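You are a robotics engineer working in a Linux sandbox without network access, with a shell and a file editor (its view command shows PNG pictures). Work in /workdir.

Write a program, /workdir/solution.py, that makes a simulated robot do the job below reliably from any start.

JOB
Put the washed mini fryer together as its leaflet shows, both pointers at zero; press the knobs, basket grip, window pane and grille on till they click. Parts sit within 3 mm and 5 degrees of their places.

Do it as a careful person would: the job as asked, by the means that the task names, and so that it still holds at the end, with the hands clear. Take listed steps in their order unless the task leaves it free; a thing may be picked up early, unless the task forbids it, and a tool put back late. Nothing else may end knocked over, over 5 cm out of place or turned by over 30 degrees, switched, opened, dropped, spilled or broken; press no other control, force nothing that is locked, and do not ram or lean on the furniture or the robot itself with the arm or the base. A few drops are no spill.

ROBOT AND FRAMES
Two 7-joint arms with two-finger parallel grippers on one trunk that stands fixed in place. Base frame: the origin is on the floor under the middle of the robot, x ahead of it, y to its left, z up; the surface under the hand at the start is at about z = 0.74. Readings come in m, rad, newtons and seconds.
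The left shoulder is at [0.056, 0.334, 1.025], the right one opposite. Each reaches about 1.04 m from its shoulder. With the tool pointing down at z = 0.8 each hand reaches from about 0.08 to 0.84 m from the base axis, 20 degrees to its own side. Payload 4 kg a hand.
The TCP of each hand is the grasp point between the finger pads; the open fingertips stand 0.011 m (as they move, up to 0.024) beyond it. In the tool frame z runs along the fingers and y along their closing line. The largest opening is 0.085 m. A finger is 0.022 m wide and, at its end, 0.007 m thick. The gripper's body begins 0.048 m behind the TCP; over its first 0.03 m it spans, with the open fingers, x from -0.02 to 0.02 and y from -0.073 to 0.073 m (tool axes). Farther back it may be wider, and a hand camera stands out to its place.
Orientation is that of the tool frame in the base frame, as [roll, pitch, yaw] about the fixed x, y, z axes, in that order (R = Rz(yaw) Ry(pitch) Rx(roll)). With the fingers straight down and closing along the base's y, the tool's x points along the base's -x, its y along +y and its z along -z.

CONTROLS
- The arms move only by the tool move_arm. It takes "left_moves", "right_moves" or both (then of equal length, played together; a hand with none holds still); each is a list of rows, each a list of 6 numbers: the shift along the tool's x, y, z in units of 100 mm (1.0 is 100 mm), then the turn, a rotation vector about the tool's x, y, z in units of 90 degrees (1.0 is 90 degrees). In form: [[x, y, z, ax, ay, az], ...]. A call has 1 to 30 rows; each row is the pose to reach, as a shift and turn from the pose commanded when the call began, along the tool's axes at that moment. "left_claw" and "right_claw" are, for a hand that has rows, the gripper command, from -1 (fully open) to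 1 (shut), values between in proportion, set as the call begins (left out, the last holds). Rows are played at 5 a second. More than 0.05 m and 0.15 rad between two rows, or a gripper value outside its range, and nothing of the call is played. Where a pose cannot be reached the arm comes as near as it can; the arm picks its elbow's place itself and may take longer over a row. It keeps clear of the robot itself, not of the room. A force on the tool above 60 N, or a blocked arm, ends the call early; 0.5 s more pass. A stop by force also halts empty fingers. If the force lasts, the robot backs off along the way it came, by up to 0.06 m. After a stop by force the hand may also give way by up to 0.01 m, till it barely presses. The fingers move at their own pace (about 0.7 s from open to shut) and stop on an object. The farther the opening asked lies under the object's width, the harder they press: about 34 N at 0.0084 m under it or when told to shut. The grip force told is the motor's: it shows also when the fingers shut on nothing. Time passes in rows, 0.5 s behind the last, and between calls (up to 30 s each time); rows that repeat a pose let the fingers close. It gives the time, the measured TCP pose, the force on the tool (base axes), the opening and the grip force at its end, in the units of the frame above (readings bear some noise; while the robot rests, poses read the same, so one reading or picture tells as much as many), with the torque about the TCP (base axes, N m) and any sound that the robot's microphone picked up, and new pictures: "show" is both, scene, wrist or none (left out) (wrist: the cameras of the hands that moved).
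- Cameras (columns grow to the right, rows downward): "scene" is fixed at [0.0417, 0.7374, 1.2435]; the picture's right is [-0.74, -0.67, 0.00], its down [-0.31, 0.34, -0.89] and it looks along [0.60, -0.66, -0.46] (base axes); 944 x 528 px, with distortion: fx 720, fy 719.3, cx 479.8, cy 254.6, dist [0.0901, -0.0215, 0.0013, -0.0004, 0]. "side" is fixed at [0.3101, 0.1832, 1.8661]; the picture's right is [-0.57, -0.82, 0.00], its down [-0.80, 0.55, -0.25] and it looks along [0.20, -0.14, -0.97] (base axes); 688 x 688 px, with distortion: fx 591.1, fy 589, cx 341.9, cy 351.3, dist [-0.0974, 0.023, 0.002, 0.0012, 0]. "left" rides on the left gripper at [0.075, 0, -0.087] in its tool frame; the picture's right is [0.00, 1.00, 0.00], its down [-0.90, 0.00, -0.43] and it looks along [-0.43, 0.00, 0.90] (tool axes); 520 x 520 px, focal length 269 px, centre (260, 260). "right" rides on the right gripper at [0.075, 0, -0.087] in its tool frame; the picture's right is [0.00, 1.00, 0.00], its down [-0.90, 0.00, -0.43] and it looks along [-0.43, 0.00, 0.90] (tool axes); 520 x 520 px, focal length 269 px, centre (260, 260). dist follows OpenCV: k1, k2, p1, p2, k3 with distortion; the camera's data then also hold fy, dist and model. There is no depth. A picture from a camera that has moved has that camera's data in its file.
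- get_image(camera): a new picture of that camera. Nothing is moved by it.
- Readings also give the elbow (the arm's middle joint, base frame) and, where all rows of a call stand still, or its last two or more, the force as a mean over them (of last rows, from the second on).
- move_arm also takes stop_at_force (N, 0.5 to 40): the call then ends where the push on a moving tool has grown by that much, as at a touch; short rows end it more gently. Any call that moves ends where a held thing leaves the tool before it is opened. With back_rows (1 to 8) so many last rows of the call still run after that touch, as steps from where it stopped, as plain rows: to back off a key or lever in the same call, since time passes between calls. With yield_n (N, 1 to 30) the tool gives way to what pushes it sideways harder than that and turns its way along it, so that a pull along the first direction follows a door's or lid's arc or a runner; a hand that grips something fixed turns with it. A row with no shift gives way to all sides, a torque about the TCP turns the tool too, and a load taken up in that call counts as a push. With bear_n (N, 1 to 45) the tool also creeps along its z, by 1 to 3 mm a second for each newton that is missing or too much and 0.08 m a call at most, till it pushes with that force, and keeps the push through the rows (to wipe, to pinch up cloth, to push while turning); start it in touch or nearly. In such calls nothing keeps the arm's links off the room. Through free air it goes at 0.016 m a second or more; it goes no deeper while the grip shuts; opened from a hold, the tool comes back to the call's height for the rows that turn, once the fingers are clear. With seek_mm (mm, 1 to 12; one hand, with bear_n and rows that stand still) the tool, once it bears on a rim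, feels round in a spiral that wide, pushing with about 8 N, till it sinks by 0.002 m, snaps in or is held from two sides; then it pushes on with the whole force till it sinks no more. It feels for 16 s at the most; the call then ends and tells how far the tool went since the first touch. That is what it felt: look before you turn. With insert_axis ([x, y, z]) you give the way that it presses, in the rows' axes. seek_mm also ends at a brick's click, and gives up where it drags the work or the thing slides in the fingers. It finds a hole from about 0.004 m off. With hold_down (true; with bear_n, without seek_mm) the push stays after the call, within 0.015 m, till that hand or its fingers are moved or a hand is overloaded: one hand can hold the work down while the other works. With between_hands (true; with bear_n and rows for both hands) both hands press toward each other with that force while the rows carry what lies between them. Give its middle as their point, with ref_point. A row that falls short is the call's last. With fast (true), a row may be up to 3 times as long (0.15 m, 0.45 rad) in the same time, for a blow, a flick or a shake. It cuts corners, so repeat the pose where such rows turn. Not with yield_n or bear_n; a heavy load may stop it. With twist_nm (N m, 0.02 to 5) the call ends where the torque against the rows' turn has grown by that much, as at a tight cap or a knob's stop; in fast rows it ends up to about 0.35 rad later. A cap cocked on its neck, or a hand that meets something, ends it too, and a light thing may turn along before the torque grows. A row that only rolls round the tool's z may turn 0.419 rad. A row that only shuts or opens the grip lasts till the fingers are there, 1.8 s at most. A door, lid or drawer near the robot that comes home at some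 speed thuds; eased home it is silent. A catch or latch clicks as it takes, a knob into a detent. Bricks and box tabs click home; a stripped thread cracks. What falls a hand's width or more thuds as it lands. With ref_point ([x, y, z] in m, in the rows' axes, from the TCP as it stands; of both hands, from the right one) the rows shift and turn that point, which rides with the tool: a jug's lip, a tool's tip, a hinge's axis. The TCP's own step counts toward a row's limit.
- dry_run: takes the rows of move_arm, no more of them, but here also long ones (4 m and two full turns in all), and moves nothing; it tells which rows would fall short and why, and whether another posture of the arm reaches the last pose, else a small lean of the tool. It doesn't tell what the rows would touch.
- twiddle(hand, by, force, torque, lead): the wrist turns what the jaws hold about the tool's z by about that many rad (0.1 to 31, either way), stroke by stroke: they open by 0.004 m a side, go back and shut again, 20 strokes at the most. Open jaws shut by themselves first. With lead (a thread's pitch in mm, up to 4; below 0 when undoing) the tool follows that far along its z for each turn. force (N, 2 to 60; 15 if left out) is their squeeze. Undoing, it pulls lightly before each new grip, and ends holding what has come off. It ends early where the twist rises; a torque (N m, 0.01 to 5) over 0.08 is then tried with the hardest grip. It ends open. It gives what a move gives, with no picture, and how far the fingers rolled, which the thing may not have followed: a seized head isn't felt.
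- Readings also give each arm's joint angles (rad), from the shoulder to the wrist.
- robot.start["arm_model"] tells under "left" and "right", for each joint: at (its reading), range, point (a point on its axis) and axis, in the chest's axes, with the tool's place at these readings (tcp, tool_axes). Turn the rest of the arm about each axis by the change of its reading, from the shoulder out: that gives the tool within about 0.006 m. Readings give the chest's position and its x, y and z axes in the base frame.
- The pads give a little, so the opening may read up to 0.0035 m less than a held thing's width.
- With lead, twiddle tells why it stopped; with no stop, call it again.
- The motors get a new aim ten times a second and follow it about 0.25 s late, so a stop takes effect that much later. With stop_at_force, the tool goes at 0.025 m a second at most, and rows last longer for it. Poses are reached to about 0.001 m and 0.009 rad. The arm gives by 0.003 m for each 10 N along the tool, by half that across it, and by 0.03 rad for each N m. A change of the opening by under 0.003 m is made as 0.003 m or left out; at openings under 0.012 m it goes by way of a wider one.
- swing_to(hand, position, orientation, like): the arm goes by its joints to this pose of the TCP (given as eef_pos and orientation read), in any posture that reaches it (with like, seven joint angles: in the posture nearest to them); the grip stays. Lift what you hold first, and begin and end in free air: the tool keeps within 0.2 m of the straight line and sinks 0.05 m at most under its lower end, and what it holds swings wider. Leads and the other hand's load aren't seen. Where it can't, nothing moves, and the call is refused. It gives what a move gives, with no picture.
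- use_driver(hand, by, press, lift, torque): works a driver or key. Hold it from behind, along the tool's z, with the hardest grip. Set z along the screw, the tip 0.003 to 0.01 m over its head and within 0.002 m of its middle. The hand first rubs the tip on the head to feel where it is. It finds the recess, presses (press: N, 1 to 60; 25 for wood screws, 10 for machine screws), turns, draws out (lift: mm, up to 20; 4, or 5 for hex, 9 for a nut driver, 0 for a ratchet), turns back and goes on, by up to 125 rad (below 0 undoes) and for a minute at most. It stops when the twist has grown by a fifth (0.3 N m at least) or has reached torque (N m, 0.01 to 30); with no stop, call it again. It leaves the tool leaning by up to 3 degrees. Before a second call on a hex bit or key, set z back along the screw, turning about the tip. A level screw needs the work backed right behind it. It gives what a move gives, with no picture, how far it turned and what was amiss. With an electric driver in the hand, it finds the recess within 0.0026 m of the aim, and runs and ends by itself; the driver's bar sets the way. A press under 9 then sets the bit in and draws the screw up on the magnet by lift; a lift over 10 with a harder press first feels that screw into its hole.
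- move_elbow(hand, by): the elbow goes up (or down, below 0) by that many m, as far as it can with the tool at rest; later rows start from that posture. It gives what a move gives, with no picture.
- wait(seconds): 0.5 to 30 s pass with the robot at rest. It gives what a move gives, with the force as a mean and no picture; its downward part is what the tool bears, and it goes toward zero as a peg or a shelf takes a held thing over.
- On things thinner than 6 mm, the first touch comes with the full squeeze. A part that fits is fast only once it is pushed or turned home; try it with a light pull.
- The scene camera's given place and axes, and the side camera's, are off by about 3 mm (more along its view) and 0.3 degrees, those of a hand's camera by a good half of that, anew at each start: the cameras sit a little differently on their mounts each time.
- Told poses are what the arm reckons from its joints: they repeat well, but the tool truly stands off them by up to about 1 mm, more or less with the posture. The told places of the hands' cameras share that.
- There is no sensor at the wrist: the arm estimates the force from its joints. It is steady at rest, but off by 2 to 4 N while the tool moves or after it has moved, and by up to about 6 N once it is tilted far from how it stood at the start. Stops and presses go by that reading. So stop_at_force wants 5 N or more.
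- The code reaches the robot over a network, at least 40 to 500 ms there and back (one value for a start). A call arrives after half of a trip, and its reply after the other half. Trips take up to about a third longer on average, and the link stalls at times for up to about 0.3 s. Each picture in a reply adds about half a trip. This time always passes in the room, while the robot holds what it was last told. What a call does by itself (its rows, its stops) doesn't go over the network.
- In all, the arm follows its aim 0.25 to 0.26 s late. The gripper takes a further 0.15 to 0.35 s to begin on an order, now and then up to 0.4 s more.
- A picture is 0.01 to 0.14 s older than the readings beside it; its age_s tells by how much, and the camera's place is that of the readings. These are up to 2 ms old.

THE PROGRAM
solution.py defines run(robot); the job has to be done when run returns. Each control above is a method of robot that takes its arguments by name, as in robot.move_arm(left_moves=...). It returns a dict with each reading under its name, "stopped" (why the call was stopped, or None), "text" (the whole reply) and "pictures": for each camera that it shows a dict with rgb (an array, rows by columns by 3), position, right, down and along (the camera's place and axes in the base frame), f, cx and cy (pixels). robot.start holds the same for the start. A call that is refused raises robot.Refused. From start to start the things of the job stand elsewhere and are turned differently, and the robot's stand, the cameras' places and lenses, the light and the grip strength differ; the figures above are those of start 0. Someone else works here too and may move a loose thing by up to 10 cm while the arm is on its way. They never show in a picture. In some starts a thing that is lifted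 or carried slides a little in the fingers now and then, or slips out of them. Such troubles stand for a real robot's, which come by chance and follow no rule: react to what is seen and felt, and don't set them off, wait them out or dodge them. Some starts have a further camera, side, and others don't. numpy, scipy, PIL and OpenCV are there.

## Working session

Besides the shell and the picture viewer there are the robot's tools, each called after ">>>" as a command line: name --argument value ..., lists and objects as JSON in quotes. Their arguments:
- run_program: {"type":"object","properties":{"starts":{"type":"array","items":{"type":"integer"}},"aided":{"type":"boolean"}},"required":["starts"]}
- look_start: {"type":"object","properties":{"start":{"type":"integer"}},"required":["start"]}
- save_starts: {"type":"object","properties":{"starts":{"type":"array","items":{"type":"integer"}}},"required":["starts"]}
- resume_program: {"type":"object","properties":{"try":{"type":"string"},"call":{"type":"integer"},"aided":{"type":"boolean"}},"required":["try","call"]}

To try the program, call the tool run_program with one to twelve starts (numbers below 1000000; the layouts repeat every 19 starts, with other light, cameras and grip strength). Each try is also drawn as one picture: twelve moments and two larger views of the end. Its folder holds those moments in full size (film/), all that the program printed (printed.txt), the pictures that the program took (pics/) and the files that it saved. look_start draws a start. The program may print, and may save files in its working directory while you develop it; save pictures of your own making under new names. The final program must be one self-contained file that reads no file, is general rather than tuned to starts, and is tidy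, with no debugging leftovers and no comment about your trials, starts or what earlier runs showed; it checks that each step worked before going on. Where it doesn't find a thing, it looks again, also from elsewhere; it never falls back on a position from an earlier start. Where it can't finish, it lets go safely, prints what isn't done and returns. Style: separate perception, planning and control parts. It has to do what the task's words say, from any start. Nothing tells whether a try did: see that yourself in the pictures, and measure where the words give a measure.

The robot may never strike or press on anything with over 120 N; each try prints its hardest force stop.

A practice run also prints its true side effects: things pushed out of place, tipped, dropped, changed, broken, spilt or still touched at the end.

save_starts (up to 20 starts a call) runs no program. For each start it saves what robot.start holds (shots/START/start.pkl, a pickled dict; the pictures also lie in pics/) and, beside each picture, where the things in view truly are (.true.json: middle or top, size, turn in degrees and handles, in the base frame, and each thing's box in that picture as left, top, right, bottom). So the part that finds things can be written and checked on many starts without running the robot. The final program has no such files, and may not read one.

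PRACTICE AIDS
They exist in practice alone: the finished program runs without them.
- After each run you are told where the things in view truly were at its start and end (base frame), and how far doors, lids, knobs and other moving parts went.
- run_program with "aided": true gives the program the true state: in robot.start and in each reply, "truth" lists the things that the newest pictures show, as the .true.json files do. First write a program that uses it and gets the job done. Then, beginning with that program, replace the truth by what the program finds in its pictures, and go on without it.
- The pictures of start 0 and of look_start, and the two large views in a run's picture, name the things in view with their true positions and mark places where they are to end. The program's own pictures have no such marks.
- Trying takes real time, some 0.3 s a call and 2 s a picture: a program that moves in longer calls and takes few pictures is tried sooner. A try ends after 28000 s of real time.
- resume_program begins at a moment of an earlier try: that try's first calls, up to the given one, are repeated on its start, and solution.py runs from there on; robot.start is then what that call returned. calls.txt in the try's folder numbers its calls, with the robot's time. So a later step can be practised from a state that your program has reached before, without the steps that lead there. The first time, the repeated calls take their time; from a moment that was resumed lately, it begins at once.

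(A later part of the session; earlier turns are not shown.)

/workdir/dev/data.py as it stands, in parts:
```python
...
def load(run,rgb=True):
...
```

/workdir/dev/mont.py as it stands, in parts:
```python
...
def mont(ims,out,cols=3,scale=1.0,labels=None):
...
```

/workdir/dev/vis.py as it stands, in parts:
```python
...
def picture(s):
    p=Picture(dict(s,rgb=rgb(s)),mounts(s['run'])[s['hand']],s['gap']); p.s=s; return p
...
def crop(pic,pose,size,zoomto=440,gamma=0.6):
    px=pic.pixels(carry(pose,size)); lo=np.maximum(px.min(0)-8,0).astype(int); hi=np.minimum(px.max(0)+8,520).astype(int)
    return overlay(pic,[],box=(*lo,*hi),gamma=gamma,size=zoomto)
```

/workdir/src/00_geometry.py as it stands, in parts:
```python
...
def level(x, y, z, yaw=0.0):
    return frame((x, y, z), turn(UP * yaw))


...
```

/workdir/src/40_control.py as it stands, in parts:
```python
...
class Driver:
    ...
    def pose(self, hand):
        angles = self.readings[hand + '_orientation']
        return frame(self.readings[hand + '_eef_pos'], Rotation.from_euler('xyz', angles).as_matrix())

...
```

```bash
cd /workdir; cat src/50_job.py
```

```text
# ======================================================================================
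# The job: getting about and looking
# ======================================================================================

CRUISE = 0.97           # an empty hand crosses the table at least this high
OVERVIEW = 0.38
SURVEY = ((0.52, 0.25), (0.76, 0.26), (0.66, -0.05), (0.78, -0.33), (0.54, -0.32))


class Scout:
    """Moves the empty hands about and keeps track of where the things are."""

    def __init__(self, robot):
        self.driver = Driver(robot)
        self.arms = {hand: Arm(hand, robot.start) for hand in HANDS}
        self.mounts = {}
        self.parts = fryer_parts()
        self.things = self.parts + [Part('leaflet', 'leaflet')]

    def travel(self, hand, goal, gap=WIDEST, alone=True):
        if alone:
            self.park(HANDS[hand == 'left'])
        start = self.driver.aims[hand]
        far = np.linalg.norm((goal - start)[:2, 3]) > 0.15
        points = hand_points(max(gap, self.driver.gap(hand)))
        route = plan_route(Room(self.things), [(self.arms[hand], np.eye(4))], start, goal, points,
                           lowest=CRUISE if far else 0.0)
        if not self.driver.move({hand: route}, gap=gap):
            raise Setback(f'the {hand} arm was stopped on its way')

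    def park(self, hand):
        arm = self.arms[hand]
        if apart(self.driver.aims[hand], arm.home)[0] > 0.02:
            self.travel(hand, arm.home, alone=False)
        if np.linalg.norm(self.driver.readings[hand + '_elbow'] - arm.elbow(arm.home)) > 0.09:
            self.driver.swing(hand, arm.home, arm.joints(arm.home))

    def rise(self, hands, height):
        paths = {}
        for hand in hands:
            top = raised(self.driver.aims[hand], height)
            paths[hand] = [frame(self.arms[hand].drawn_in(top)) @ top]
        self.driver.move(paths)

    def prepare(self):
        """Bring the arms into their working posture and find out how the cameras sit on the hands."""
        for hand, arm in self.arms.items():
            self.driver.swing(hand, arm.home, arm.joints(arm.home))
        for hand, arm in self.arms.items():
            for spin in (0, 40, -40):
                if hand not in self.mounts:
                    self.driver.move({hand: [arm.home @ level(0, 0, 0, spin)]}, gap=WIDEST)
                    mount = calibrate_mount(self.driver.photograph(hand))
                    self.mounts.update({} if mount is None else {hand: mount})

    def look(self, hand):
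        picture = Picture(self.driver.photograph(hand), self.mounts.get(hand, TOLD_MOUNT), self.driver.gap(hand))
        self.driver.aims[hand] = picture.tool
        return picture

    def look_at(self, target, distance, earlier=()):
        """A list with one picture of the target from a new side, or with none if there is no such view."""
        view = plan_view(Room(self.things), self.arms, np.array(target), distance, [picture.tool for picture in earlier])
        if view is None:
            return []
        self.travel(*view)
        return [self.look(view[0])]

    def survey(self, wanted):
        """Look over the whole table for the wanted things, and again from other sides for those not found."""
        earlier = {spot: [] for spot in SURVEY}
        for _ in range(2):
            missing = [thing for kind in SHAPES for thing in wanted if thing.kind_name == kind and thing.pose is None]
            if missing:
                earlier = {spot: self.look_at((*spot, TABLE), OVERVIEW, earlier[spot]) for spot in SURVEY}
                for thing in missing:
                    thing.pose = search(thing, sum(earlier.values(), []), self.things, BENCH)

    def inspect(self, part):
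        """Measure a part from close by; whether it was where it was thought to be."""
        size = np.ptp(part.kind.corners, axis=0)
        target = carry(part.pose, part.kind.middle) + UP * 0.3 * size[2]
        pictures, found = [], None
        for zoom in (1.0, 1.2):
            pictures += self.look_at(target, zoom * max(0.19, 1.35 * size[:2].max()), pictures)
            found = pictures and measure(part, pictures, self.things)
            if found:
                part.pose, changed = found
                if not changed:
                    break
        if found and part.on_fryer:
            self.check_host(part, pictures[-1])
        elif found and tilt_of(part.pose) < 2 and part.pose[2, 3] < TABLE + 0.0025:
            part.pose = level(*part.pose[:2, 3], TABLE, yaw_of(part.pose))
        return bool(found)

    def locate(self, part):
        """Measure the part's pose, looking farther afield if it isn't where it was."""
        if part.pose is not None:
            if self.inspect(part):
                return
            last, part.pose = carry(part.pose, part.kind.middle), None
            pictures = self.look_at(last, OVERVIEW)
            part.pose = search(part, pictures, self.things, last[:2] + np.array([[-TILE], [TILE]]))
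        self.survey([part])
        if part.pose is None or not self.inspect(part):
            part.pose = None
            raise Setback(f'the {part.name} is not to be seen')

    def check_host(self, part, picture):
        """Measure what the part is fitted to once more, in the picture that shows the part."""
        host = part.host
        if share_in_view(host, picture, self.things) > GLIMPSE:
            sighting = follow(host, [picture], self.things, host.pose, (1.5, 1.5, 0.3, 0.1, 0.1, 0.7))
            if sighting.support > 0.55:
                host.pose = sighting.pose
            elif sighting.support < 0.4:
                raise Setback(f'the {host.name} is not where it was')

    def locate_fryer(self):
        """Measure the fryer by the uppermost of its big parts; the others go along with that."""
        fitted = [part for part in self.parts if part.fitted]
        anchor = [part for part in fitted if part.kind_name in ('housing', 'pan', 'cover')][-1]
        before, loose = anchor.pose, [thing for thing in self.things if not thing.fitted]
        if not self.inspect_alone(anchor):
            pictures = self.look_at(before[:3, 3], OVERVIEW)
            area = before[:2, 3] + np.array([[-TILE], [TILE]])
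            found = search(anchor, pictures, loose, area, [before[2, 3] - TABLE])
            if found is None:
                raise Setback('the fryer is not to be seen')
            anchor.pose = anchor.turned_like(found, before)
        for part in fitted:
            if part is not anchor:
                part.pose = anchor.pose @ inverse(before) @ part.pose

    def inspect_alone(self, part):
        pictures = self.look_at(carry(part.pose, UP * part.kind.height), 0.28)
        sighting = pictures and confirm(part, pictures, self.things, follow(part, pictures, self.things, part.pose), 0.08)
        if sighting:
            part.pose = sighting.pose
        return bool(sighting)


# ======================================================================================
# The job: handling
# ======================================================================================

TRIES = 8
CLICK_FORCE = 30.0


class Assembly(Scout):
    hold = None

    def lower(self, goals):
        """Go down slowly; how far above the goal a touch has ended it."""
        for _ in range(3):
            before = min(self.driver.pose(hand)[2, 3] for hand in goals)
            if self.driver.move({hand: [goal] for hand, goal in goals.items()}, step=0.004, touch=7):
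                return 0.0
            if self.hold:
                self.check_grip()
            short = max(self.driver.pose(hand)[2, 3] - goal[2, 3] for hand, goal in goals.items())
            if short < 0.005 or before - min(self.driver.pose(hand)[2, 3] for hand in goals) < 0.001:
                break
        return short

    def shift(self, tools):
        if not self.driver.move({hand: [tool] for hand, tool in tools.items()}):
            raise Setback('a hand was stopped')

    def take(self, hold):
        part = hold.part
        tips = carry(hold.tools[0], finger_points(hold.grasp.opening))[:, 2].min()
        hover = part.kind.height - tips + 0.03
        for hand, tool in hold.at(raised(part.pose, hover)).items():
            elbow_room = frame((0, 0.05 * self.arms[hand].side * (len(hold.hands) - 1), 0))
            self.travel(hand, elbow_room @ tool, hold.grasp.opening, alone=len(hold.hands) == 1)
        if len(hold.hands) == 2:
            self.shift(hold.at(raised(part.pose, hover)))
        for _ in range(3):
            views = [[self.look(hand)] for hand in hold.hands]
            sightings = [confirm(part, view, self.things, follow(part, view, self.things, part.pose), 0.1) for view in views]
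            if not all(sightings):
                raise Setback(f'the {part.name} has moved')
            distance, angle = apart(part.pose, sightings[0].pose)
            part.pose = between(sightings[0].pose, sightings[-1].pose, 0.5)
            if distance < 0.003 and angle < 3:
                break
            self.shift(hold.at(raised(part.pose, hover)))
        self.shift(hold.at(raised(part.pose, hover - 0.02)))
        if self.lower(hold.at(part.pose)) > 0.002:
            raise Setback(f'the fingers met something above the {part.name}')
        self.driver.grip(hold.hands, 0)
        self.hold, hold.origin = hold, part.pose
        self.check_grip()

    def check_grip(self):
        hold = self.hold
        hold.part.pose = self.driver.pose(hold.hands[0]) @ inverse(hold.tools[0])
        if any(abs(self.driver.gap(hand) - hold.grasp.width) > 0.004 for hand in hold.hands):
            raise Setback(f'the {hold.part.name} is not in the fingers')

    def check_hold(self):
        """Look whether the part has slid in the fingers; the picture is returned."""
        hold = self.hold
        self.check_grip()
        picture = self.look(hold.hands[0])
        hold.part.pose = picture.tool @ inverse(hold.tools[0])
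        if len(hold.hands) == 1:
            sighting = gauge(hold.part, picture)
            distance, angle = apart(sighting.pose, hold.part.pose)
            if sighting.support > 0.55 and (distance > 0.002 or angle > 2):
                hold.part.pose, hold.tools = sighting.pose, (inverse(sighting.pose) @ picture.tool,)
        return picture

    def convey(self, pose, sag=0.0):
        """Carry the held part to this pose."""
        hold = self.hold
        hold.lifted = True
        self.rise(hold.hands, 0.025)
        self.check_grip()
        into_tool = inverse(hold.tools[0])
        carriers = [(self.arms[hand], into_tool @ tool) for hand, tool in zip(hold.hands, hold.tools)]
        points = np.vstack([carry(into_tool, np.vstack([hold.part.kind.corners, hold.part.kind.underside - UP * sag]))]
                           + [carry(offset, hand_points(hold.grasp.width)) for _, offset in carriers])
        room = Room([thing for thing in self.things if thing is not hold.part])
        route = plan_route(room, carriers, self.driver.aims[hold.hands[0]], pose @ hold.tools[0], points)
        arrived = self.driver.move({hand: [tool @ offset for tool in route]
                                    for hand, (_, offset) in zip(hold.hands, carriers)}, step=0.03)
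        self.check_grip()
        if not arrived:
            raise Setback(f'the {hold.part.name} was stopped on its way')

    def release(self):
        hold, self.hold = self.hold, None
        spare = max(0.006, 0.4 * (hold.grasp.opening - hold.grasp.width))
        self.driver.grip(hold.hands, hold.grasp.width + spare)
        self.rise(hold.hands, 0.055)

    def set_down(self, pose, sag=0.0):
        part = self.hold.part
        self.convey(raised(pose, 0.03 + sag), sag)
        self.lower(self.hold.at(raised(pose, -0.002)))
        self.release()
        part.pose = pose

    def is_down(self, seat):
        self.check_grip()
        return self.hold.part.pose[2, 3] - seat[2, 3] <= self.hold.part.kind.slack * MM

    def insert(self):
        hold = self.hold
        part, hand = hold.part, hold.hands[0]
        entry = part.kind.entry * MM
        aside = level(*np.array(part.kind.peek) * MM, entry + 0.012)
        self.convey(hold.goal @ aside)
        self.driver.snapped = False
        for _ in range(3):
            picture = self.check_hold()
            picture.mask(part.pose, part.kind.corners.reshape(-1, 8, 3))
            self.check_host(part, picture)
            seat = part.nearest_seat()
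            self.driver.move({hand: [hold.at(raised(seat, entry + height))[hand] for height in (0.012, 0.004)] for hand in hold.hands})
            self.lower(hold.at(raised(seat, -0.003)))
            if len(hold.hands) == 1 and not self.is_down(seat):
                self.check_hold()
                for seek in (None, 3):
                    if not self.is_down(seat):
                        self.driver.bear(hand, 8, seek=seek)
            if self.is_down(seat):
                break
            self.shift(hold.at(raised(seat, entry + 0.016)))
            self.shift(hold.at(seat @ aside))
        else:
            raise Setback(f'the {part.name} does not go in')
        if part.kind.press:
            self.push_home(part, hand)
        self.release()
        part.pose = seat

    def push_home(self, part, hand):
        if not self.driver.snapped:
            for force in (0.75 * CLICK_FORCE, CLICK_FORCE):
                if not self.driver.snapped:
                    self.driver.bear(hand, force)
            self.driver.bear(hand, 5)
        part.clicked = self.driver.snapped

    def press(self, part):
        """Press a part that lies on its seat with the fingertips."""
        plan = plan_press(self.things, self.arms, part)
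        if plan is None:
            raise Setback(f'the {part.name} cannot be pressed')
        hand, gap, tool = plan
        self.travel(hand, raised(tool, 0.02), gap)
        self.driver.snapped = False
        self.lower({hand: raised(tool, -0.003)})
        self.push_home(part, hand)
        self.rise([hand], 0.04)

    def rake(self, part):
        plan = plan_rake(self.things, self.arms, part)
        if plan is None:
            raise Setback(f'the {part.name} is out of reach')
        hand, gap, start, end = plan
        self.travel(hand, raised(start, 0.03), gap)
        if self.lower({hand: start}) < 0.003:
            self.driver.move({hand: [end, between(end, start, 0.1)]}, step=0.012)
            part.pose = frame(0.85 * (end - start)[:3, 3]) @ part.pose
        self.rise([hand], 0.04)

    def bring(self, part):
        """Take the part to its seat or, if no grasp allows that, to a better place."""
        hold = plan_hold(self.things, self.arms, part, part.pose, part.seats(), seating=True)
        if hold:
            self.take(hold)
            self.insert()
        elif hold := plan_regrasp(self.things, self.arms, part):
            self.take(hold)
            self.set_down(hold.goal)
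        else:
            self.rake(part)

    def put_back(self):
        """Lay what is still in the fingers back where it was taken from."""
        hold = self.hold
        kept = {hand: tool for hand, tool in zip(hold.hands, hold.tools) if self.driver.gap(hand) > 0.004}
        if not hold.lifted:
            self.release()
        elif not kept:
            self.hold = None
            hold.part.pose = level(*hold.part.pose[:2, 3], TABLE, yaw_of(hold.part.pose))
        else:
            lost = [hand for hand in hold.hands if hand not in kept]
            hold.hands, hold.tools = zip(*kept.items())
            hold.grasp = replace(hold.grasp, width=self.driver.gap(hold.hands[0]))
            for hand in lost:
                self.rise([hand], 0.03)
                self.park(hand)
            self.set_down(hold.origin, 0.085 if lost else 0.0)

    def recover(self):
        """Put down what is still held, lift the hands clear and make sure of the fryer."""
        for _ in range(4):
            try:
                if self.hold:
                    self.put_back()
                for hand in HANDS:
                    if self.driver.pose(hand)[2, 3] < CRUISE:
                        self.rise([hand], 0.04)
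                return self.locate_fryer()
            except Setback as setback:
                print(setback)

    def is_seated(self, part):
        distance, angle = apart(part.nearest_seat(), part.pose)
        return distance < 0.003 and angle < 4

    def fit(self, part):
        for _ in range(TRIES):
            try:
                self.locate(part)
                if not self.is_seated(part):
                    self.bring(part)
                elif part.kind.press and not part.clicked:
                    self.press(part)
                else:
                    part.pose, part.fitted = part.turned_like(part.pose, part.seat), True
                    return True
            except Setback as setback:
                print(f'{setback}; trying again')
                self.recover()
        return False

    def run(self):
        self.prepare()
        self.survey(self.things)
        self.locate(self.parts[0])
        for part in self.parts[1:]:
            if not self.fit(part):
                break
        for hand in HANDS:
            self.park(hand)
        left = [part.name for part in self.parts if not part.fitted]
        print('Not done: ' + ', '.join(left) if left else 'The fryer is put together.')


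def run(robot):
    Assembly(robot).run()
```

```bash
cd /workdir; cat src/90_dev.py dev/h_drop.py dev/vis.py dev/data.py dev/mont.py dev/sub.py dev/sum.sh; ls dev; cat runs/019_start20/log.txt | head -60
```

```text
# ---------------- development overlay ----------------
import pickle, sys, traceback, time
TRUE_NAMES={'housing':'mini fryer housing','pan':'enamel oil pan','heater':'heating unit','knob':'pointer knob','basket':'small mesh basket','grip':'basket grip','cover':'mini fryer cover','pane':'window pane','pale pad':'grease filter pad','dark pad':'charcoal filter pad','grille':'vent grille','leaflet':'mini fryer leaflet'}
LOG=open('log.txt','w'); SHOTS=[]; CTX=[]; ASM=[]; T0=time.time(); HOOKS=[]
def say(*a): print(*a,file=LOG,flush=True)
def P3(M): return 'None' if M is None else '(%.4f %.4f %.4f y%.1f t%.1f)'%(*M[:3,3],yaw_of(M),tilt_of(M))
def stack():
    f=sys._getframe(2); n=[]
    while f:
        if f.f_code.co_name not in('call','move','<listcomp>','<dictcomp>','<module>','run','wrap','photograph','look','_call','_photo','inner') and 'solution' in f.f_code.co_filename: n.append(f.f_code.co_name)
        f=f.f_back
    return '<'.join(n[:3])
_c=Driver.call
def _call(s,control,**kw):
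    st=_c(s,control,**kw); L=s.readings; s.n=getattr(s,'n',0)+1
    hs=[h for h in HANDS if h+'_moves' in kw or kw.get('hand')==h]
    say(s.n,'%.0f'%L['time_s'],stack(),{k:v for k,v in kw.items() if k in('stop_at_force','bear_n','seek_mm')} or '',*['%s %s n%d F%s g%.1f/%.0f E%.2f/%.2f'%(h[0],np.round(L[h+'_eef_pos'],4).tolist(),len(kw.get(h+'_moves',[])),L[h+'_contact_force'],L[h+'_finger_gap']*1e3,L[h+'_grip_force'],L[h+'_elbow'][1],np.linalg.norm(L[h+'_elbow']-ASM[0].arms[h].elbow(s.pose(h)))) for h in hs],'STOP '+st.replace('the force on the tool changed by as much as was asked','touch').replace('stopped in row','').replace('; the commanded pose is now the measured one','')[:200] if st else '','HEARD '+str(L['heard']) if L.get('heard') else '')
    return st
Driver.call=_call
def _photo(s,hand):
    r=s.robot.get_image(camera=hand); s.n=getattr(s,'n',0)+1; raw=dict(r['pictures'][hand]); raw['truth']=r.get('truth') or []; raw['n']=s.n
    A=ASM[0]; cur=CTX[-1] if CTX else None
    SHOTS.append(dict({k:v for k,v in raw.items() if k!='rgb'},hand=hand,gap=s.gap(hand),why=stack(),part=cur,tool=s.pose(hand),aim=s.aims[hand],poses={p.name:(None if p.pose is None else p.pose.copy(),p.fitted) for p in A.things},hold=A.hold and (A.hold.part.name,A.hold.hands,A.hold.tools)))
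    t=[(x['centre'],x['yaw']+90,x['tilt']) for x in raw['truth'] if cur and x['name']==TRUE_NAMES[next(p for p in A.things if p.name==cur).kind_name]]
    say(s.n,'PIC',hand[0],stack(),*(['true',*t] if t else []))
    return raw
Driver.photograph=_photo
def spy(owner,name,text,before=False):
    f=owner[name] if isinstance(owner,dict) else getattr(owner,name)
    def inner(*a,**k):
        if before: say(text(*a))
        r=f(*a,**k)
        if not before: say(text(r,*a))
        return r
    owner.__setitem__(name,inner) if isinstance(owner,dict) else setattr(owner,name,inner)
G=globals()
def _fit(s,part): CTX.append(part.name); return '===== %s cpu %.0f wall %.0f'%(part.name,time.process_time(),time.time()-T0)
spy(Assembly,'fit',_fit,True)
spy(Assembly,'take',lambda s,h:'  TAKE %s spin %.0f lean %s w %.0f %s -> %s'%(h.hands,*(lambda a:(a[0],np.round(a[1])))(spin_and_lean(h.part.pose@h.tools[0])),h.grasp.width*1e3,P3(h.part.pose),P3(h.goal)),True)
spy(G,'search',lambda r,p,*a:'  SEARCH %s %s'%(p.name,P3(r)))
spy(G,'measure',lambda r,p,*a:'  MEASURE %s %s %s'%(p.name,P3(r[0] if r else None),'CHANGED' if r and r[1] else ''))
spy(G,'gauge',lambda r,p,*a:'  GAUGE %.2f d%s a%.1f %s'%(r.support,np.round((r.pose-p.pose)[:3,3]*1e3,1),apart(r.pose,p.pose)[1],'NOTE slid' if r.support>.55 and (apart(r.pose,p.pose)[0]>.002 or apart(r.pose,p.pose)[1]>2) else ''))
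_follow=follow
def follow(part,pictures,things,guess,*a):
    r=_follow(part,pictures,things,guess,*a); who=sys._getframe(1).f_code.co_name
    if who not in('search',): say('    follow',who,part.name,'%.2f seen %.2f'%(r.support,r.seen),np.round((r.pose-guess)[:3,3]*1e3,1),'a%.1f'%apart(r.pose,guess)[1])
    return r
spy(Assembly,'is_seated',lambda r,s,p:'  SEATED %s %s a%.1f'%(r,np.round((inverse(p.nearest_seat())@p.pose)[:3,3]*1e3,1),apart(p.nearest_seat(),p.pose)[1]))
_init=Setback.__init__
def init(s,msg): say('  SETBACK',msg); _init(s,msg)
Setback.__init__=init
def run(robot):
    A=Assembly(robot); ASM.append(A)
    try:
        if HOOKS: HOOKS[0](A)
        else: A.run()
    except Exception: say(traceback.format_exc()); print(traceback.format_exc()[-150:])
    finally: pickle.dump(SHOTS,open('shots.pkl','wb')); pickle.dump(A.mounts,open('mounts.pkl','wb')); say('END cpu %.0f wall %.0f'%(time.process_time(),time.time()-T0))
import os
SEED=int(os.getcwd().split('start')[-1]); RNG=np.random.default_rng(SEED)
def toss(A,part,lo,hi,height=0.012,axis=None):
    """take the part and let it go tilted by lo..hi degrees over a bare spot"""
    A.locate(part); k=part.kind; g0=k.grasps[0]; place=carry(g0.tools[0],(0,0,finger_reach(g0.width)))/MM
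    spins=ACROSS_X if abs(g0.tools[0][0,1])>.5 else ACROSS_Y
    G=list(pinches([tuple(place+(0,0,1))],g0.width/MM,g0.opening/MM,spins,(0,25,35,45)))
    spots=bare_spots(A.things,part,part.pose); room=Room([t for t in A.things if t is not part])
    spots=sorted(spots,key=lambda s:-min(room.clearance(s[None,:3,3]+UP*.003,table=False),0.11)+0.1*np.linalg.norm(s[:2,3]-part.pose[:2,3]))[:6]
    picks=[(g,h) for g in G for h in HANDS if grasp_works(A.things,A.arms,Hold(part,(h,),g,g.tools,None),part.pose,g.opening,0.04)]
    for _ in range(4000):
        if not picks: break
        g,h=picks[RNG.integers(len(picks))]; u=g.tools[0][:3,1] if axis is None else np.array(axis)
        goal=spots[RNG.integers(len(spots))]@level(0,0,height,RNG.uniform(0,360))@k.resting(u*RNG.choice((-1,1))*RNG.uniform(lo,hi))
        hold=Hold(part,(h,),g,g.tools,goal)
        if grasp_works(A.things,A.arms,hold,goal,g.width+0.02,0.04):
            A.take(hold); A.convey(raised(goal,0.02)); A.shift(hold.at(goal)); A.hold=None; A.driver.grip((h,),min(g.width+0.02,WIDEST))
            A.driver.move({h:[raised(A.driver.aims[h]@frame((0,0,-0.07)),0.02)]}); A.rise([h],0.05); part.pose=goal; return True
    say('NO TOSS',part.name)
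def gallery(A):
    A.prepare(); A.survey(A.things); N={p.name:p for p in A.parts}; v=SEED%2
    jobs=[('temperature knob',75,90,0.003,None),('timer knob',110,130,0.05,None),('basket grip',*((45,60,0.002,(1,0,0)) if v else (102,120,0.002,None))),('window pane',102,120,0.002,None),('grille',102,120,0.002,None),
          ('basket',60,80,0.003,None),('heating unit',50,70,0.003,None) if v else ('cover',100,110,0.003,None)]
    for name,*a in jobs:
        p=N[name]; CTX.append(name); say('=====',name)
        try:
            if toss(A,p,*a):
                c=carry(p.pose,p.kind.middle); A.look_at((*c[:2],TABLE),OVERVIEW)
                ts=[t for t in (SHOTS[-1]['truth']) if t['name']==TRUE_NAMES[p.kind_name]]; t=min(ts,key=lambda t:np.linalg.norm(np.array(t['centre'])-c)); say('LIES',name,t)
                pics=[]
                for _ in range(3): pics+=A.look_at(t['centre'],max(0.19,1.35*max(t['size'])),pics)
        except Exception as e:
            say('FAIL',repr(e)); A.recover()
HOOKS.append(gallery)
import sys; sys.path.insert(0,'/workdir/dev')
from data import *; from mont import mont
import time
def build(files=('00_geometry','10_parts','15_shapes','16_models','20_perception','22_finding')):
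    src=''.join(open(f'/workdir/src/{f}.py').read() for f in files if os.path.exists(f'/workdir/src/{f}.py'))
    open('/workdir/dev/_v%d.py'%os.getpid(),'w').write(src); fn='/workdir/dev/_v%d.py'%os.getpid()
    import linecache; linecache.getlines(fn); c=linecache.cache[fn]; linecache.cache[fn]=(c[0],None,c[2],c[3]); os.remove(fn)
    exec(compile(src,fn,'exec'),globals())
build()
def overlay(pic,items,zoom=2,box=None,gamma=0.7,mask=False,size=None):
    """items: (shape,pose,others). green found, red not"""
    P=[]
    for shape,pose,others in items:
        pts,tan,tones,w,_=edges_in_view(shape,pose,pic,others)
        if len(pts)==0: continue
        px,n=pic.outward(carry(pose,pts),tan@pose[:3,:3].T); o,c=pic.nearest_edges(px,n,tones,1.5); P.append((px,n,o,c))
    if box is None:
        a=np.vstack([p[0] for p in P]) if P else np.array([[0,0],[520,520]]); lo=np.maximum(a.min(0)-14,0).astype(int); hi=np.minimum(a.max(0)+14,520).astype(int); box=(*lo,*hi)
    x0,y0,x1,y1=box
    if size: zoom=min(size/(x1-x0),size/(y1-y0))
    im=(255*(pic.rgb/255)**gamma).astype(np.uint8)
    if mask: im[pic.masked>0,2]=160
    im=cv2.resize(im[y0:y1,x0:x1],None,fx=zoom,fy=zoom,interpolation=cv2.INTER_CUBIC)
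    for px,n,o,c in P:
        for p,oo,cc in zip(px,o,c):
            q=((p-(x0,y0)+0.5)*zoom-0.5)*16
            cv2.circle(im,(int(q[0]),int(q[1])),16,(0,255,0) if cc/(1+oo**4)>0.5 else (255,0,0),-1,cv2.LINE_AA,4)
    return im

def fit_params(make,P,free,groups,iters=4,psig=1.0,reach=2.0,verbose=True,first=(4,3,2,2,1.5,1.5)):
    """groups: dicts pics, pose, prior, spread, others, [pivot]. P dict of params"""
    P=dict(P); P0=dict(P)
    for it in range(iters):
        sh=make(P); D=[]
        for k in free:
            for e in (0.01,-0.01,0.001,-0.001):
                s2=make({**P,k:P[k]+e})
                if len(s2.points)==len(sh.points) and abs(s2.points-sh.points).max()<abs(e)*MM*6: break
            else: print('no deriv',k); s2=sh
            D.append((s2.points-sh.points)/e)
        D=np.array(D); n=len(free); H=np.eye(n)/psig**2*len(groups)**.5; g=np.array([P0[k]-P[k] for k in free])/psig**2*len(groups)**.5; sup=[]
        index={tuple(p):i for i,p in enumerate(np.hstack([sh.points,abs(sh.tangents)]))}
        for G in groups:
            piv=G.get('pivot',G['prior'])
            s=refine(sh,G['pics'],G['pose'],G['prior'],G['spread'],G.get('others',()),first if it==0 else (2,1.5,1.5),piv); G['pose']=pose=s.pose; G['support']=s.support; G['seen']=s.seen; sup.append(s.support)
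            st=1/(np.array(G['spread'],float)*np.repeat((MM,np.pi/180),3))**2
            moved=inverse(piv)@pose@inverse(G['prior'])@piv; drift=np.concatenate([moved[:3,3],Rotation.from_matrix(moved[:3,:3]).as_rotvec()]); G['drift']=drift*np.repeat((1e3,180/np.pi),3)
            A=np.zeros((6+n,6+n)); b=np.zeros(6+n); A[:6,:6]=np.diag(st); b[:6]=-st*drift
            for pic in G['pics']:
                pts,tan,tones,w,_=edges_in_view(sh,pose,pic,G.get('others',()))
                if len(pts)<4: continue
                ids=[index[tuple(p)] for p in np.hstack([pts,abs(tan)])]
                placed=carry(pose,pts); px,nr=pic.outward(placed,tan@pose[:3,:3].T); o,c=pic.nearest_edges(px,nr,tones,reach)
                local=carry(inverse(pic.camera),placed); sl=np.column_stack([nr,-np.sum(nr*local[:,:2],1)/local[:,2]]); sw=(sl*pic.focal/local[:,2:])@pic.camera[:3,:3].T
                sp=sw@piv[:3,:3]; rows=np.hstack([sp,np.cross(carry(inverse(piv),placed)-drift[:3],sp),np.einsum('ij,kij->ik',sw@pose[:3,:3],D[:,ids])])
                t=w*c/(1+(o/(0.5*reach))**2); A+=rows.T@(rows*t[:,None]); b+=rows.T@(o*t)
            K=A[6:,:6]@np.linalg.inv(A[:6,:6]); H+=A[6:,6:]-K@A[:6,6:]; g+=b[6:]-K@b[:6]
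        d=np.linalg.solve(H,g)*1.3
        for k,x in zip(free,d): P[k]+=x
        if verbose and it in (0,iters-1): print(it,'support %.3f min %.2f'%(np.mean(sup),np.min(sup)),'maxstep %.2f'%abs(d).max())
    print({k:round(float(P[k]),2) for k in P})
    dr=np.array([G['drift'] for G in groups]); print('drift mean',dr.mean(0).round(2),'sd',dr.std(0).round(2))
    return P

TRUE={'housing':'mini fryer housing','pan':'enamel oil pan','heater':'heating unit','knob':'pointer knob','basket':'small mesh basket','grip':'basket grip','cover':'mini fryer cover','pane':'window pane','pale pad':'grease filter pad','dark pad':'charcoal filter pad','grille':'vent grille','leaflet':'mini fryer leaflet'}
KINDOF={v:k for k,v in TRUE.items()}
def true_pose(t):
    z=t['centre'][2]-t['size'][2]/2
    if abs(z-TABLE)<0.0016: z=TABLE
    P=level(*t['centre'][:2],z,t['yaw']+90)
    return P@frame((-0.0095,0,0)) if t['name']=='mini fryer housing' else P
_M={}
def mounts(run):
    fn=f'/workdir/dev/mounts/{run}.pkl'; os.makedirs('/workdir/dev/mounts',exist_ok=True)
    if os.path.exists(f'/workdir/runs/{run}/mounts.pkl'): fn=f'/workdir/runs/{run}/mounts.pkl'
    if run not in _M:
        if os.path.exists(fn): _M[run]=pickle.load(open(fn,'rb'))
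        else:
            S=load(run); _M[run]={h:np.mean([m for m in [calibrate_mount(dict(s,rgb=rgb(s))) for s in [s for s in S if s['hand']==h and s['gap']>0.0843][:3]] if m is not None],0) for h in HANDS}
            for m in _M[run].values(): m[:3,:3]=Rotation.from_matrix(m[:3,:3]).as_matrix()
            pickle.dump(_M[run],open(fn,'wb'))
    return _M[run]
def picture(s):
    p=Picture(dict(s,rgb=rgb(s)),mounts(s['run'])[s['hand']],s['gap']); p.s=s; return p
def truths(s,kind): return [true_pose(t) for t in s['truth'] if t['name']==TRUE[kind] and t['tilt']<8]
RUNS=[os.path.basename(d) for d in sorted(glob.glob('/workdir/runs/01[24]*'))]
NAME={p.kind_name:p.name for p in fryer_parts()}
def crop(pic,pose,size,zoomto=440,gamma=0.6):
    px=pic.pixels(carry(pose,size)); lo=np.maximum(px.min(0)-8,0).astype(int); hi=np.minimum(px.max(0)+8,520).astype(int)
    return overlay(pic,[],box=(*lo,*hi),gamma=gamma,size=zoomto)
import pickle,glob,cv2,numpy as np,os
def load(run,rgb=True):
    d=run if '/' in run else f'/workdir/runs/{run}'
    S=pickle.load(open(d+'/shots.pkl','rb'))
    F=[f for f in sorted(glob.glob(d+'/pics/*.png'),key=lambda f:int(os.path.basename(f).split('_')[0])) if not os.path.basename(f).startswith('000')]
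    if 'rgb' not in S[0]:
        F=F[len(F)-len(S):] if len(F)>len(S) else F
        for s,f in zip(S,F):
            assert s['hand'] in os.path.basename(f),(f,s['hand']); s['file']=f; s['run']=os.path.basename(d)
    return S
def rgb(s):
    return s['rgb'] if 'rgb' in s else cv2.imread(s['file'])[:,:,::-1].copy()
import sys,pickle,numpy as np,cv2
def mont(ims,out,cols=3,scale=1.0,labels=None):
    ims=[cv2.resize(i,None,fx=scale,fy=scale,interpolation=cv2.INTER_CUBIC if scale>1 else cv2.INTER_AREA) for i in ims]
    h=max(i.shape[0] for i in ims); w=max(i.shape[1] for i in ims)
    rows=(len(ims)+cols-1)//cols
    M=np.zeros((rows*h,cols*w,3),np.uint8)
    for k,i in enumerate(ims):
        i=np.ascontiguousarray(i)
        if labels: cv2.putText(i,str(labels[k]),(4,16),0,0.55,(0,255,0),2)
        M[(k//cols)*h:(k//cols)*h+i.shape[0],(k%cols)*w:(k%cols)*w+i.shape[1]]=i
    cv2.imwrite(out,M[:,:,::-1])
if __name__=='__main__':
    S=pickle.load(open(sys.argv[1],'rb'))
    idx=eval(sys.argv[2]); cols=int(sys.argv[3]); sc=float(sys.argv[4]); rows=int(sys.argv[5]) if len(sys.argv)>5 else 520
    g=float(sys.argv[6]) if len(sys.argv)>6 else 1.0
    mont([(255*(S[i]['rgb'][:rows]/255.)**g).astype(np.uint8) for i in idx],'/workdir/v/m.png',cols,sc,[f"{i} {S[i]['tag']}" for i in idx])
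def sub(f,*pairs):
    f='/workdir/src/'+f; s=open(f).read()
    for a,b in pairs:
        assert s.count(a)>=1,(f,a); s=s.replace(a,b)
    open(f,'w').write(s)
def cut(f,a,b,new):
    f='/workdir/src/'+f; s=open(f).read(); i=s.index(a); j=s.index(b,i) if b else len(s)
    open(f,'w').write(s[:i]+new+s[j:])
#!/bin/bash
# one short report for each of the last N runs
for d in $(ls -d /workdir/runs/* | tail -${1:-1}); do echo "## $(basename $d) $(tail -1 $d/log.txt) calls $(wc -l < $d/calls.txt) elbow $(grep -o 'E-0\.[0-9]*' $d/log.txt | sort | tail -1) | $(tail -1 $d/printed.txt | cut -c1-80)"
awk '/^=====/{p=$2" "$3} /SETBACK|Traceback|Error|NOTE|CHANGED/{print "   ",n,p,$0} /^[0-9]/{n=$1} /STOP/ && !/touch/{print "   ",p,$1,$3,substr($0,index($0,"STOP"),110)} /HEARD/ && !/snap/{print "   ",p,$1,$3,substr($0,index($0,"HEARD"))} /seek_mm/{print "   ",p,$1,"seek"} /<press<fit/ && /lower/{print "   ",p,$1,"fingertip press"}' $d/log.txt | sed 's/ cpu//;s/  */ /g' | cut -c1-170 | head -${2:-12}; done
ba.py
base0.py
base1.py
c1.py
data.py
e1.py
e2.py
e3.py
e4.py
e5.py
e6.py
e7.py
e8.py
geo.py
h_drop.py
h_leaf.py
kin.py
leafrect.pkl
lib.py
mk.sh
models.py
mont.py
mounts
p1.py
params.pkl
q1.py
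q2.py
q3.py
q4.py
q4.sh
q5.py
q6.py
q6s.py
q7.py
r1.py
r2.py
r3.py
r4.py
r5.py
r6.py
sub.py
sum.sh
t1.py
t2.py
t3.py
vis.py
1 8 swing<prepare<gallery  l [0.4303, 0.35, 1.0403] n0 F[-1.3, -0.9, -1.7] g85.1/0 E0.34/0.00  
2 16 swing<prepare<gallery  r [0.4299, -0.35, 1.04] n0 F[-0.3, 0.4, -0.8] g85.1/0 E-0.34/0.00  
3 17 prepare<gallery  l [0.4302, 0.3499, 1.0401] n3 F[-1.4, -2.1, -1.9] g85.1/0 E0.34/0.00  
4 PIC l prepare<gallery
5 19 prepare<gallery  r [0.4299, -0.3499, 1.0399] n3 F[-0.1, 0.4, -0.8] g85.1/0 E-0.34/0.00  
6 PIC r prepare<gallery
7 21 travel<look_at<survey  l [0.4795, 0.25, 1.0314] n5 F[-2.1, -1.1, -1.6] g85.1/0 E0.32/0.01  
8 PIC l look_at<survey<gallery
9 24 travel<look_at<survey  l [0.679, 0.265, 1.0229] n8 F[-1.7, -1.4, -1.8] g85.1/0 E0.31/0.01  
10 PIC l look_at<survey<gallery
11 26 travel<park<travel  l [0.4299, 0.3487, 1.0396] n9 F[0.6, -3.1, -1.2] g85.1/0 E0.34/0.01  
12 29 travel<look_at<survey  r [0.619, -0.05, 1.031] n11 F[-2.1, 1.5, -1.3] g85.1/0 E-0.20/0.01  
13 PIC r look_at<survey<gallery
14 32 travel<look_at<survey  r [0.6984, -0.3314, 1.0226] n10 F[-1.8, 0.6, -0.6] g85.1/0 E-0.34/0.01  
15 PIC r look_at<survey<gallery
16 34 travel<look_at<survey  r [0.4989, -0.3204, 1.0313] n8 F[-1.3, 1.4, 0.2] g85.1/0 E-0.34/0.01  
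17 PIC r look_at<survey<gallery
  SEARCH leaflet (0.9017 -0.0425 0.7401 y0.1 t0.0)
  SEARCH housing (0.5930 -0.0493 0.7395 y0.1 t0.1)
  SEARCH cover (0.5277 -0.4132 0.7395 y-9.5 t0.1)
  SEARCH oil pan (0.5983 0.1484 0.7393 y-0.5 t0.1)
  SEARCH heating unit (0.5854 -0.2357 0.7401 y-2.7 t0.2)
  SEARCH basket (0.5557 0.3429 0.7400 y-23.5 t0.1)
  SEARCH window pane (0.6908 -0.4183 0.7391 y4.3 t0.0)
  SEARCH grille (0.7985 -0.3767 0.7393 y12.3 t0.0)
  SEARCH basket grip (0.6936 0.3250 0.7400 y-92.7 t0.0)
  SEARCH charcoal filter pad (0.7727 0.3562 0.7514 y2.1 t0.0)
  SEARCH grease filter pad (0.7770 0.2412 0.7475 y2.0 t0.0)
  SEARCH temperature knob (0.7474 0.0885 0.7395 y0.2 t0.0)
  SEARCH timer knob (0.7272 0.1464 0.7396 y-5.3 t0.0)
===== temperature knob
18 66 travel<park<travel  r [0.4295, -0.3503, 1.0399] n4 F[-0.2, 2.6, -1.2] g85.1/0 E-0.34/0.01  
19 70 travel<look_at<inspect  l [0.6934, 0.0874, 0.8933] n14 F[-1.1, -2.5, -3.4] g85.1/0 E0.21/0.01  
20 PIC l look_at<inspect<locate true ([0.728, 0.146, 0.748], -6.0, 0) ([0.748, 0.088, 0.748], -1.0, 0)
    follow measure temperature knob 0.97 seen 1.00 [-0.2 -0.1  0.1] a0.6
    follow measure temperature knob 0.97 seen 1.00 [0.3 0.  2.6] a0.3
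  MEASURE temperature knob (0.7472 0.0884 0.7397 y-0.4 t0.0) 
NO TOSS temperature knob
===== timer knob
21 72 travel<look_at<inspect  l [0.6729, 0.146, 0.8926] n4 F[-1.1, -1.7, -1.4] g85.1/0 E0.25/0.01  
22 PIC l look_at<inspect<locate true ([0.728, 0.146, 0.748], -6.0, 0) ([0.748, 0.088, 0.748], -1.0, 0)
    follow measure timer knob 0.96 seen 1.00 [-0.1 -0.2  0.1] a0.6
    follow measure timer knob 0.96 seen 1.00 [0.2 0.1 1.9] a0.7
  MEASURE timer knob (0.7271 0.1462 0.7398 y-5.9 t0.0) 
NO TOSS timer knob
===== basket grip
23 79 travel<look_at<inspect  l [0.6359, 0.3253, 0.8563] n12 F[-1.9, -2.9, -2.5] g85.1/0 E0.34/0.01  
24 PIC l look_at<inspect<locate true ([0.695, 0.325, 0.749], 268.0, 0)
    follow measure basket grip 0.96 seen 1.00 [ 0.3 -0.2 -0. ] a0.1
    follow measure basket grip 0.96 seen 1.00 [-0.1  0.  -0. ] a0.4
  MEASURE basket grip (0.6940 0.3247 0.7399 y-92.6 t0.0) 
FAIL ValueError('high <= 0')
25 81 rise<recover<gallery  l [0.6363, 0.325, 0.8965] n4 F[-0.7, -1.3, -2.6] g85.1/0 E0.34/0.01  
26 84 travel<park<travel  l [0.43, 0.3496, 1.0404] n10 F[0.3, -1.2, -2.7] g85.1/0 E0.34/0.01  
27 87 travel<look_at<inspect_alone  r [0.5425, -0.0496, 1.0581] n11 F[-1.5, 0.2, -0.6] g85.1/0 E-0.23/0.02  
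28 PIC r look_at<inspect_alone<locate_fryer true ([0.695, 0.325, 0.749], 268.0, 0)
    follow inspect_alone housing 0.94 seen 0.94 [ 0.1  0.1 -0.1] a0.0
===== window pane
29 92 travel<look_at<inspect  r [0.6338, -0.4189, 0.8519] n16 F[-2.2, 0.9, 1.1] g85.1/0 E-0.40/0.02  
30 PIC r look_at<inspect<locate true ([0.691, -0.419, 0.746], 4.0, 0)
```

```bash
cd /workdir; ls runs/016_start41 runs/016_start41/film; bash dev/sum.sh 13 14 | head -90; grep -n "LIES\|NO TOSS\|FAIL" runs/019_*/log.txt | cut -c1-260
```

```text
runs/016_start41:
calls.txt
film
film.png
log.txt
mounts.pkl
pics
printed.txt
shots.pkl
solution.py

runs/016_start41/film:
00_0s.png
01_28s.png
02_79s.png
03_104s.png
04_133s.png
05_170s.png
06_203s.png
07_255s.png
08_324s.png
09_408s.png
10_513s.png
11_614s.png
## 016_start40 END cpu 97 wall 1297 calls 321 elbow E-0.44 | Not done: basket grip, cover, window pane, grease filter pad, charcoal filter pa
 59 temperature knob MEASURE temperature knob (0.7423 0.0920 0.7415 y-18.7 t0.6) CHANGED
 81 timer knob MEASURE timer knob (0.7486 0.1690 0.7418 y-28.8 t0.5) CHANGED
 146 basket grip MEASURE basket grip (0.4421 -0.0519 0.8734 y0.1 t1.1) CHANGED
 basket grip 162 seek
 165 basket grip SETBACK the basket is not where it was
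 176 basket grip MEASURE basket grip (0.4441 -0.0451 0.8830 y0.2 t5.4) CHANGED
 186 basket grip SETBACK the basket is not where it was
 204 basket grip SETBACK the basket is not where it was
 222 basket grip SETBACK the basket is not where it was
 244 basket grip GAUGE 0.87 d[-0.9 0.5 1.3] a2.1 NOTE slid
 basket grip 246 seek
 249 basket grip SETBACK the basket is not where it was
 267 basket grip SETBACK the basket is not where it was
 289 basket grip GAUGE 0.86 d[-0.5 0.5 3.7] a2.1 NOTE slid
## 016_start41 END cpu 145 wall 895 calls 294 elbow E-0.46 | Not done: timer knob, basket, basket grip, cover, window pane, grease filter pad
 66 heating unit GAUGE 0.90 d[ 0.7 -0.3 -4. ] a0.1 NOTE slid
 timer knob 100 convey<insert<bring STOP 6 (left hand): the held thing left the tool HEARD thud
 timer knob 100 convey<insert<bring HEARD thud
 101 timer knob SETBACK the timer knob is not in the fingers
 135 timer knob SETBACK the timer knob is not to be seen
 161 timer knob SETBACK the timer knob is not to be seen
 187 timer knob SETBACK the timer knob is not to be seen
 213 timer knob SETBACK the timer knob is not to be seen
 239 timer knob SETBACK the timer knob is not to be seen
 265 timer knob SETBACK the timer knob is not to be seen
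 291 timer knob SETBACK the timer knob is not to be seen
## 016_start42 END cpu 88 wall 740 calls 221 elbow E-0.47 | Not done: window pane, grease filter pad, charcoal filter pad, grille
 window pane 161 convey<insert<bring STOP 12 (right hand): the held thing left the tool HEARD thud
 window pane 161 convey<insert<bring HEARD thud
 162 window pane SETBACK the window pane is not in the fingers
 175 window pane SETBACK the window pane has moved
 182 window pane SETBACK the window pane has moved
 189 window pane SETBACK the window pane has moved
 196 window pane SETBACK the window pane has moved
 203 window pane SETBACK the window pane has moved
 210 window pane SETBACK the window pane has moved
 217 window pane SETBACK the window pane has moved
## 016_start43 END cpu 87 wall 988 calls 268 elbow E-0.45 | The fryer is put together.
 30 oil pan SETBACK the fingers met something above the oil pan
 cover 174 bear<insert<bring STOP 5 (right hand): it sank and bears again, or is held from two sides 
 cover 174 seek
 window pane 203 seek
 228 grease filter MEASURE grease filter pad (0.6473 -0.0483 0.8766 y0.6 t2.8) CHANGED
 241 charcoal filter GAUGE 0.87 d[-0.1 -1.8 -1.7] a0.3 NOTE slid
## 016_start44 END cpu 85 wall 818 calls 253 elbow E-0.46 | The fryer is put together.
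 67 temperature knob GAUGE 0.90 d[-0.5 0. -2.1] a0.3 NOTE slid
## 016_start45 END cpu 221 wall 1096 calls 354 elbow E-0.47 | Not done: basket, basket grip, cover, window pane, grease filter pad, charcoal f
 64 heating unit GAUGE 0.87 d[ 0.6 0.1 -4.3] a0.3 NOTE slid
 timer knob 100 convey<insert<bring STOP 6 (left hand): the held thing left the tool 
 101 timer knob SETBACK the timer knob is not in the fingers
 126 timer knob MEASURE timer knob (0.6198 0.0997 0.7414 y0.7 t0.2) CHANGED
 169 basket SETBACK the basket is not to be seen
 195 basket SETBACK the basket is not to be seen
 221 basket SETBACK the basket is not to be seen
 247 basket SETBACK the basket is not to be seen
 273 basket SETBACK the basket is not to be seen
 299 basket SETBACK the basket is not to be seen
 325 basket SETBACK the basket is not to be seen
 351 basket SETBACK the basket is not to be seen
## 016_start46 END cpu 128 wall 1219 calls 385 elbow E-0.47 | The fryer is put together.
 53 oil pan SETBACK the oil pan does not go in
 96 heating unit GAUGE 0.88 d[ 0.6 -0.5 -4.6] a0.4 NOTE slid
 basket 153 convey<insert<bring STOP 7 (left hand): the held thing left the tool 
 154 basket SETBACK the basket is not in the fingers
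 242 grease filter SETBACK the grease filter pad is out of reach
 255 grease filter SETBACK the grease filter pad is not to be seen
 274 grease filter SETBACK the grease filter pad is not to be seen
 293 grease filter SETBACK the grease filter pad is out of reach
 306 grease filter SETBACK the grease filter pad is not to be seen
 365 grille MEASURE grille (0.7932 -0.3976 0.7396 y20.5 t0.9) CHANGED
## 016_start47 END cpu 151 wall 787 calls 234 elbow E-0.43 | Not done: oil pan, heating unit, temperature knob, timer knob, basket, basket gr
 oil pan 32 convey<insert<bring STOP 5 (left hand): the held thing left the tool 
 33 oil pan SETBACK the oil pan is not in the fingers
 75 oil pan SETBACK the oil pan is not to be seen
 101 oil pan SETBACK the oil pan is not to be seen
 127 oil pan SETBACK the oil pan is not to be seen
 153 oil pan SETBACK the oil pan is not to be seen
 179 oil pan SETBACK the oil pan is not to be seen
 205 oil pan SETBACK the oil pan is not to be seen
 231 oil pan SETBACK the oil pan is not to be seen
## 017_start0 END cpu 21 wall 82 calls 18 elbow E-0.35 | 
 18 travel<leaf STOP 15 (right hand): the force on the tool passed its limit at 60 N (the readings are from after the stop) 
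 18 SETBACK the right arm was stopped on its way
 18 Traceback (most recent call last):
## 018_start0 END cpu 49 wall 256 calls 69 elbow E-0.41 | 
## 019_start20 END cpu 54 wall 225 calls 63 elbow E-0.40 | 
 24 basket grip FAIL ValueError('high <= 0')
 54 basket FAIL ValueError('high <= 0')
 60 cover FAIL ValueError('high <= 0')
runs/019_start20/log.txt:38:NO TOSS temperature knob
runs/019_start20/log.txt:45:NO TOSS timer knob
runs/019_start20/log.txt:52:FAIL ValueError('high <= 0')
runs/019_start20/log.txt:64:NO TOSS window pane
runs/019_start20/log.txt:87:LIES grille {'name': 'vent grille', 'centre': [0.38, 0.079, 0.746], 'size': [0.096, 0.052, 0.011], 'yaw': -28.0, 'tilt': 180, 'foot_top_z': [0.74, 0.751]}
runs/019_start20/log.txt:100:FAIL ValueError('high <= 0')
runs/019_start20/log.txt:112:FAIL ValueError('high <= 0')
runs/019_start21/log.txt:38:NO TOSS temperature knob
runs/019_start21/log.txt:45:NO TOSS timer knob
runs/019_start21/log.txt:52:FAIL ValueError('high <= 0')
runs/019_start21/log.txt:64:NO TOSS window pane
runs/019_start21/log.txt:71:NO TOSS grille
runs/019_start21/log.txt:79:FAIL ValueError('high <= 0')
runs/019_start21/log.txt:91:FAIL ValueError('high <= 0')
runs/019_start22/log.txt:38:NO TOSS temperature knob
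runs/019_start22/log.txt:45:NO TOSS timer knob
runs/019_start22/log.txt:52:FAIL ValueError('high <= 0')
runs/019_start22/log.txt:64:NO TOSS window pane
runs/019_start22/log.txt:71:NO TOSS grille
runs/019_start22/log.txt:79:FAIL ValueError('high <= 0')
runs/019_start22/log.txt:91:FAIL ValueError('high <= 0')
```

View /workdir/start0/pics/000_side.png

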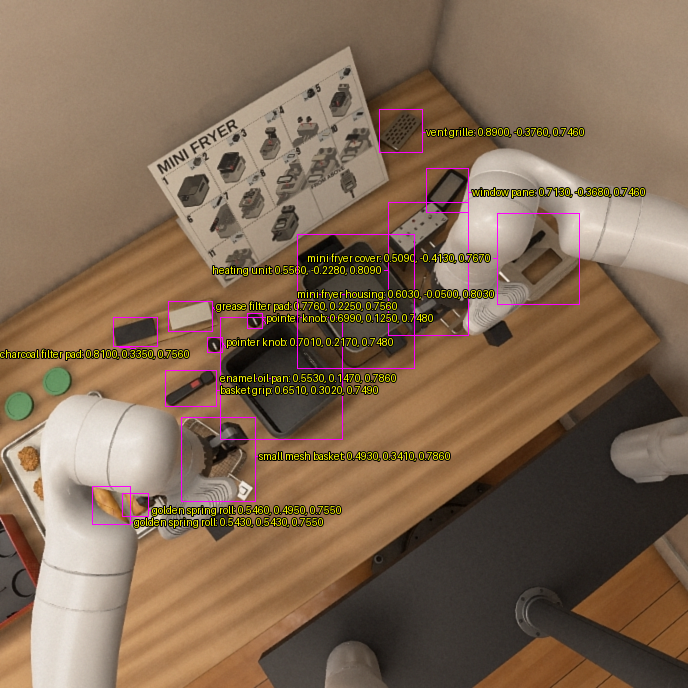

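```bash
cd /workdir; cat > dev/s1.py <<'E'
from vis import *
ims=[];lab=[]
S=load('016_start42')
for s in S:
    if s['n'] in(173,175):
        p=picture(s); pose=s['poses']['window pane'][0]; print(s['n'],pose[:3,3]); ims.append(crop(p,pose,np.array(list(product((-.045,.045),(-.065,.065),(0,.012)))),520)); lab.append(s['n'])
S=load('019_start20')
for s in S:
    if s['part']=='grille':
        t=[t for t in s['truth'] if t['name']=='vent grille']
        if t and t[0]['tilt']>90:
            p=picture(s); ims.append(crop(p,level(*t[0]['centre'],t[0]['yaw']+90),np.array(list(product((-.04,.04),(-.06,.06),(0,.0)))),520)); lab.append(s['n'])
mont(ims[:6],'/workdir/v/m.png',3,1,lab)
import json
c=json.load(open('/workdir/start0/pics/000_side.json')); print(c)
K=np.array([[591.1,0,341.9],[0,589,351.3],[0,0,1]]); d=np.array([-0.0974,0.023,0.002,0.0012,0])
R=np.array([c['right'],c['down'],c['along']]).T if 'right' in c else None
for px in [(130,688),(300,590),(500,452),(688,335),(430,68),(680,330)]:
    u=cv2.undistortPoints(np.array([[px]],float),K,d)[0,0]; r=R@np.array([*u,1]); o=np.array(c['position']); print(px,(o+r*(0.74-o[2])/r[2]).round(3))
E
cd dev && python3 s1.py
```

```text
173 [ 0.5300192  -0.22957905  0.73953053]
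175 [ 0.52902425 -0.22960427  0.74      ]
{'position': [0.3101, 0.1832, 1.8661], 'right': [-0.5668, -0.8238, 0.0], 'down': [-0.7981, 0.5491, -0.2482], 'along': [0.2045, -0.1407, -0.9687], 'f': 591.1, 'cx': 341.9, 'cy': 351.3, 'fy': 589.0, 'dist': [-0.0974, 0.023, 0.002, 0.0012, 0], 'model': 'radial', 'age_s': 0.102}
(130, 688) [0.251 0.682 0.74 ]
(300, 590) [0.223 0.335 0.74 ]
(500, 452) [ 0.215 -0.115  0.74 ]
(688, 335) [ 0.176 -0.583  0.74 ]
(430, 68) [ 0.992 -0.533  0.74 ]
(680, 330) [ 0.194 -0.576  0.74 ]
```

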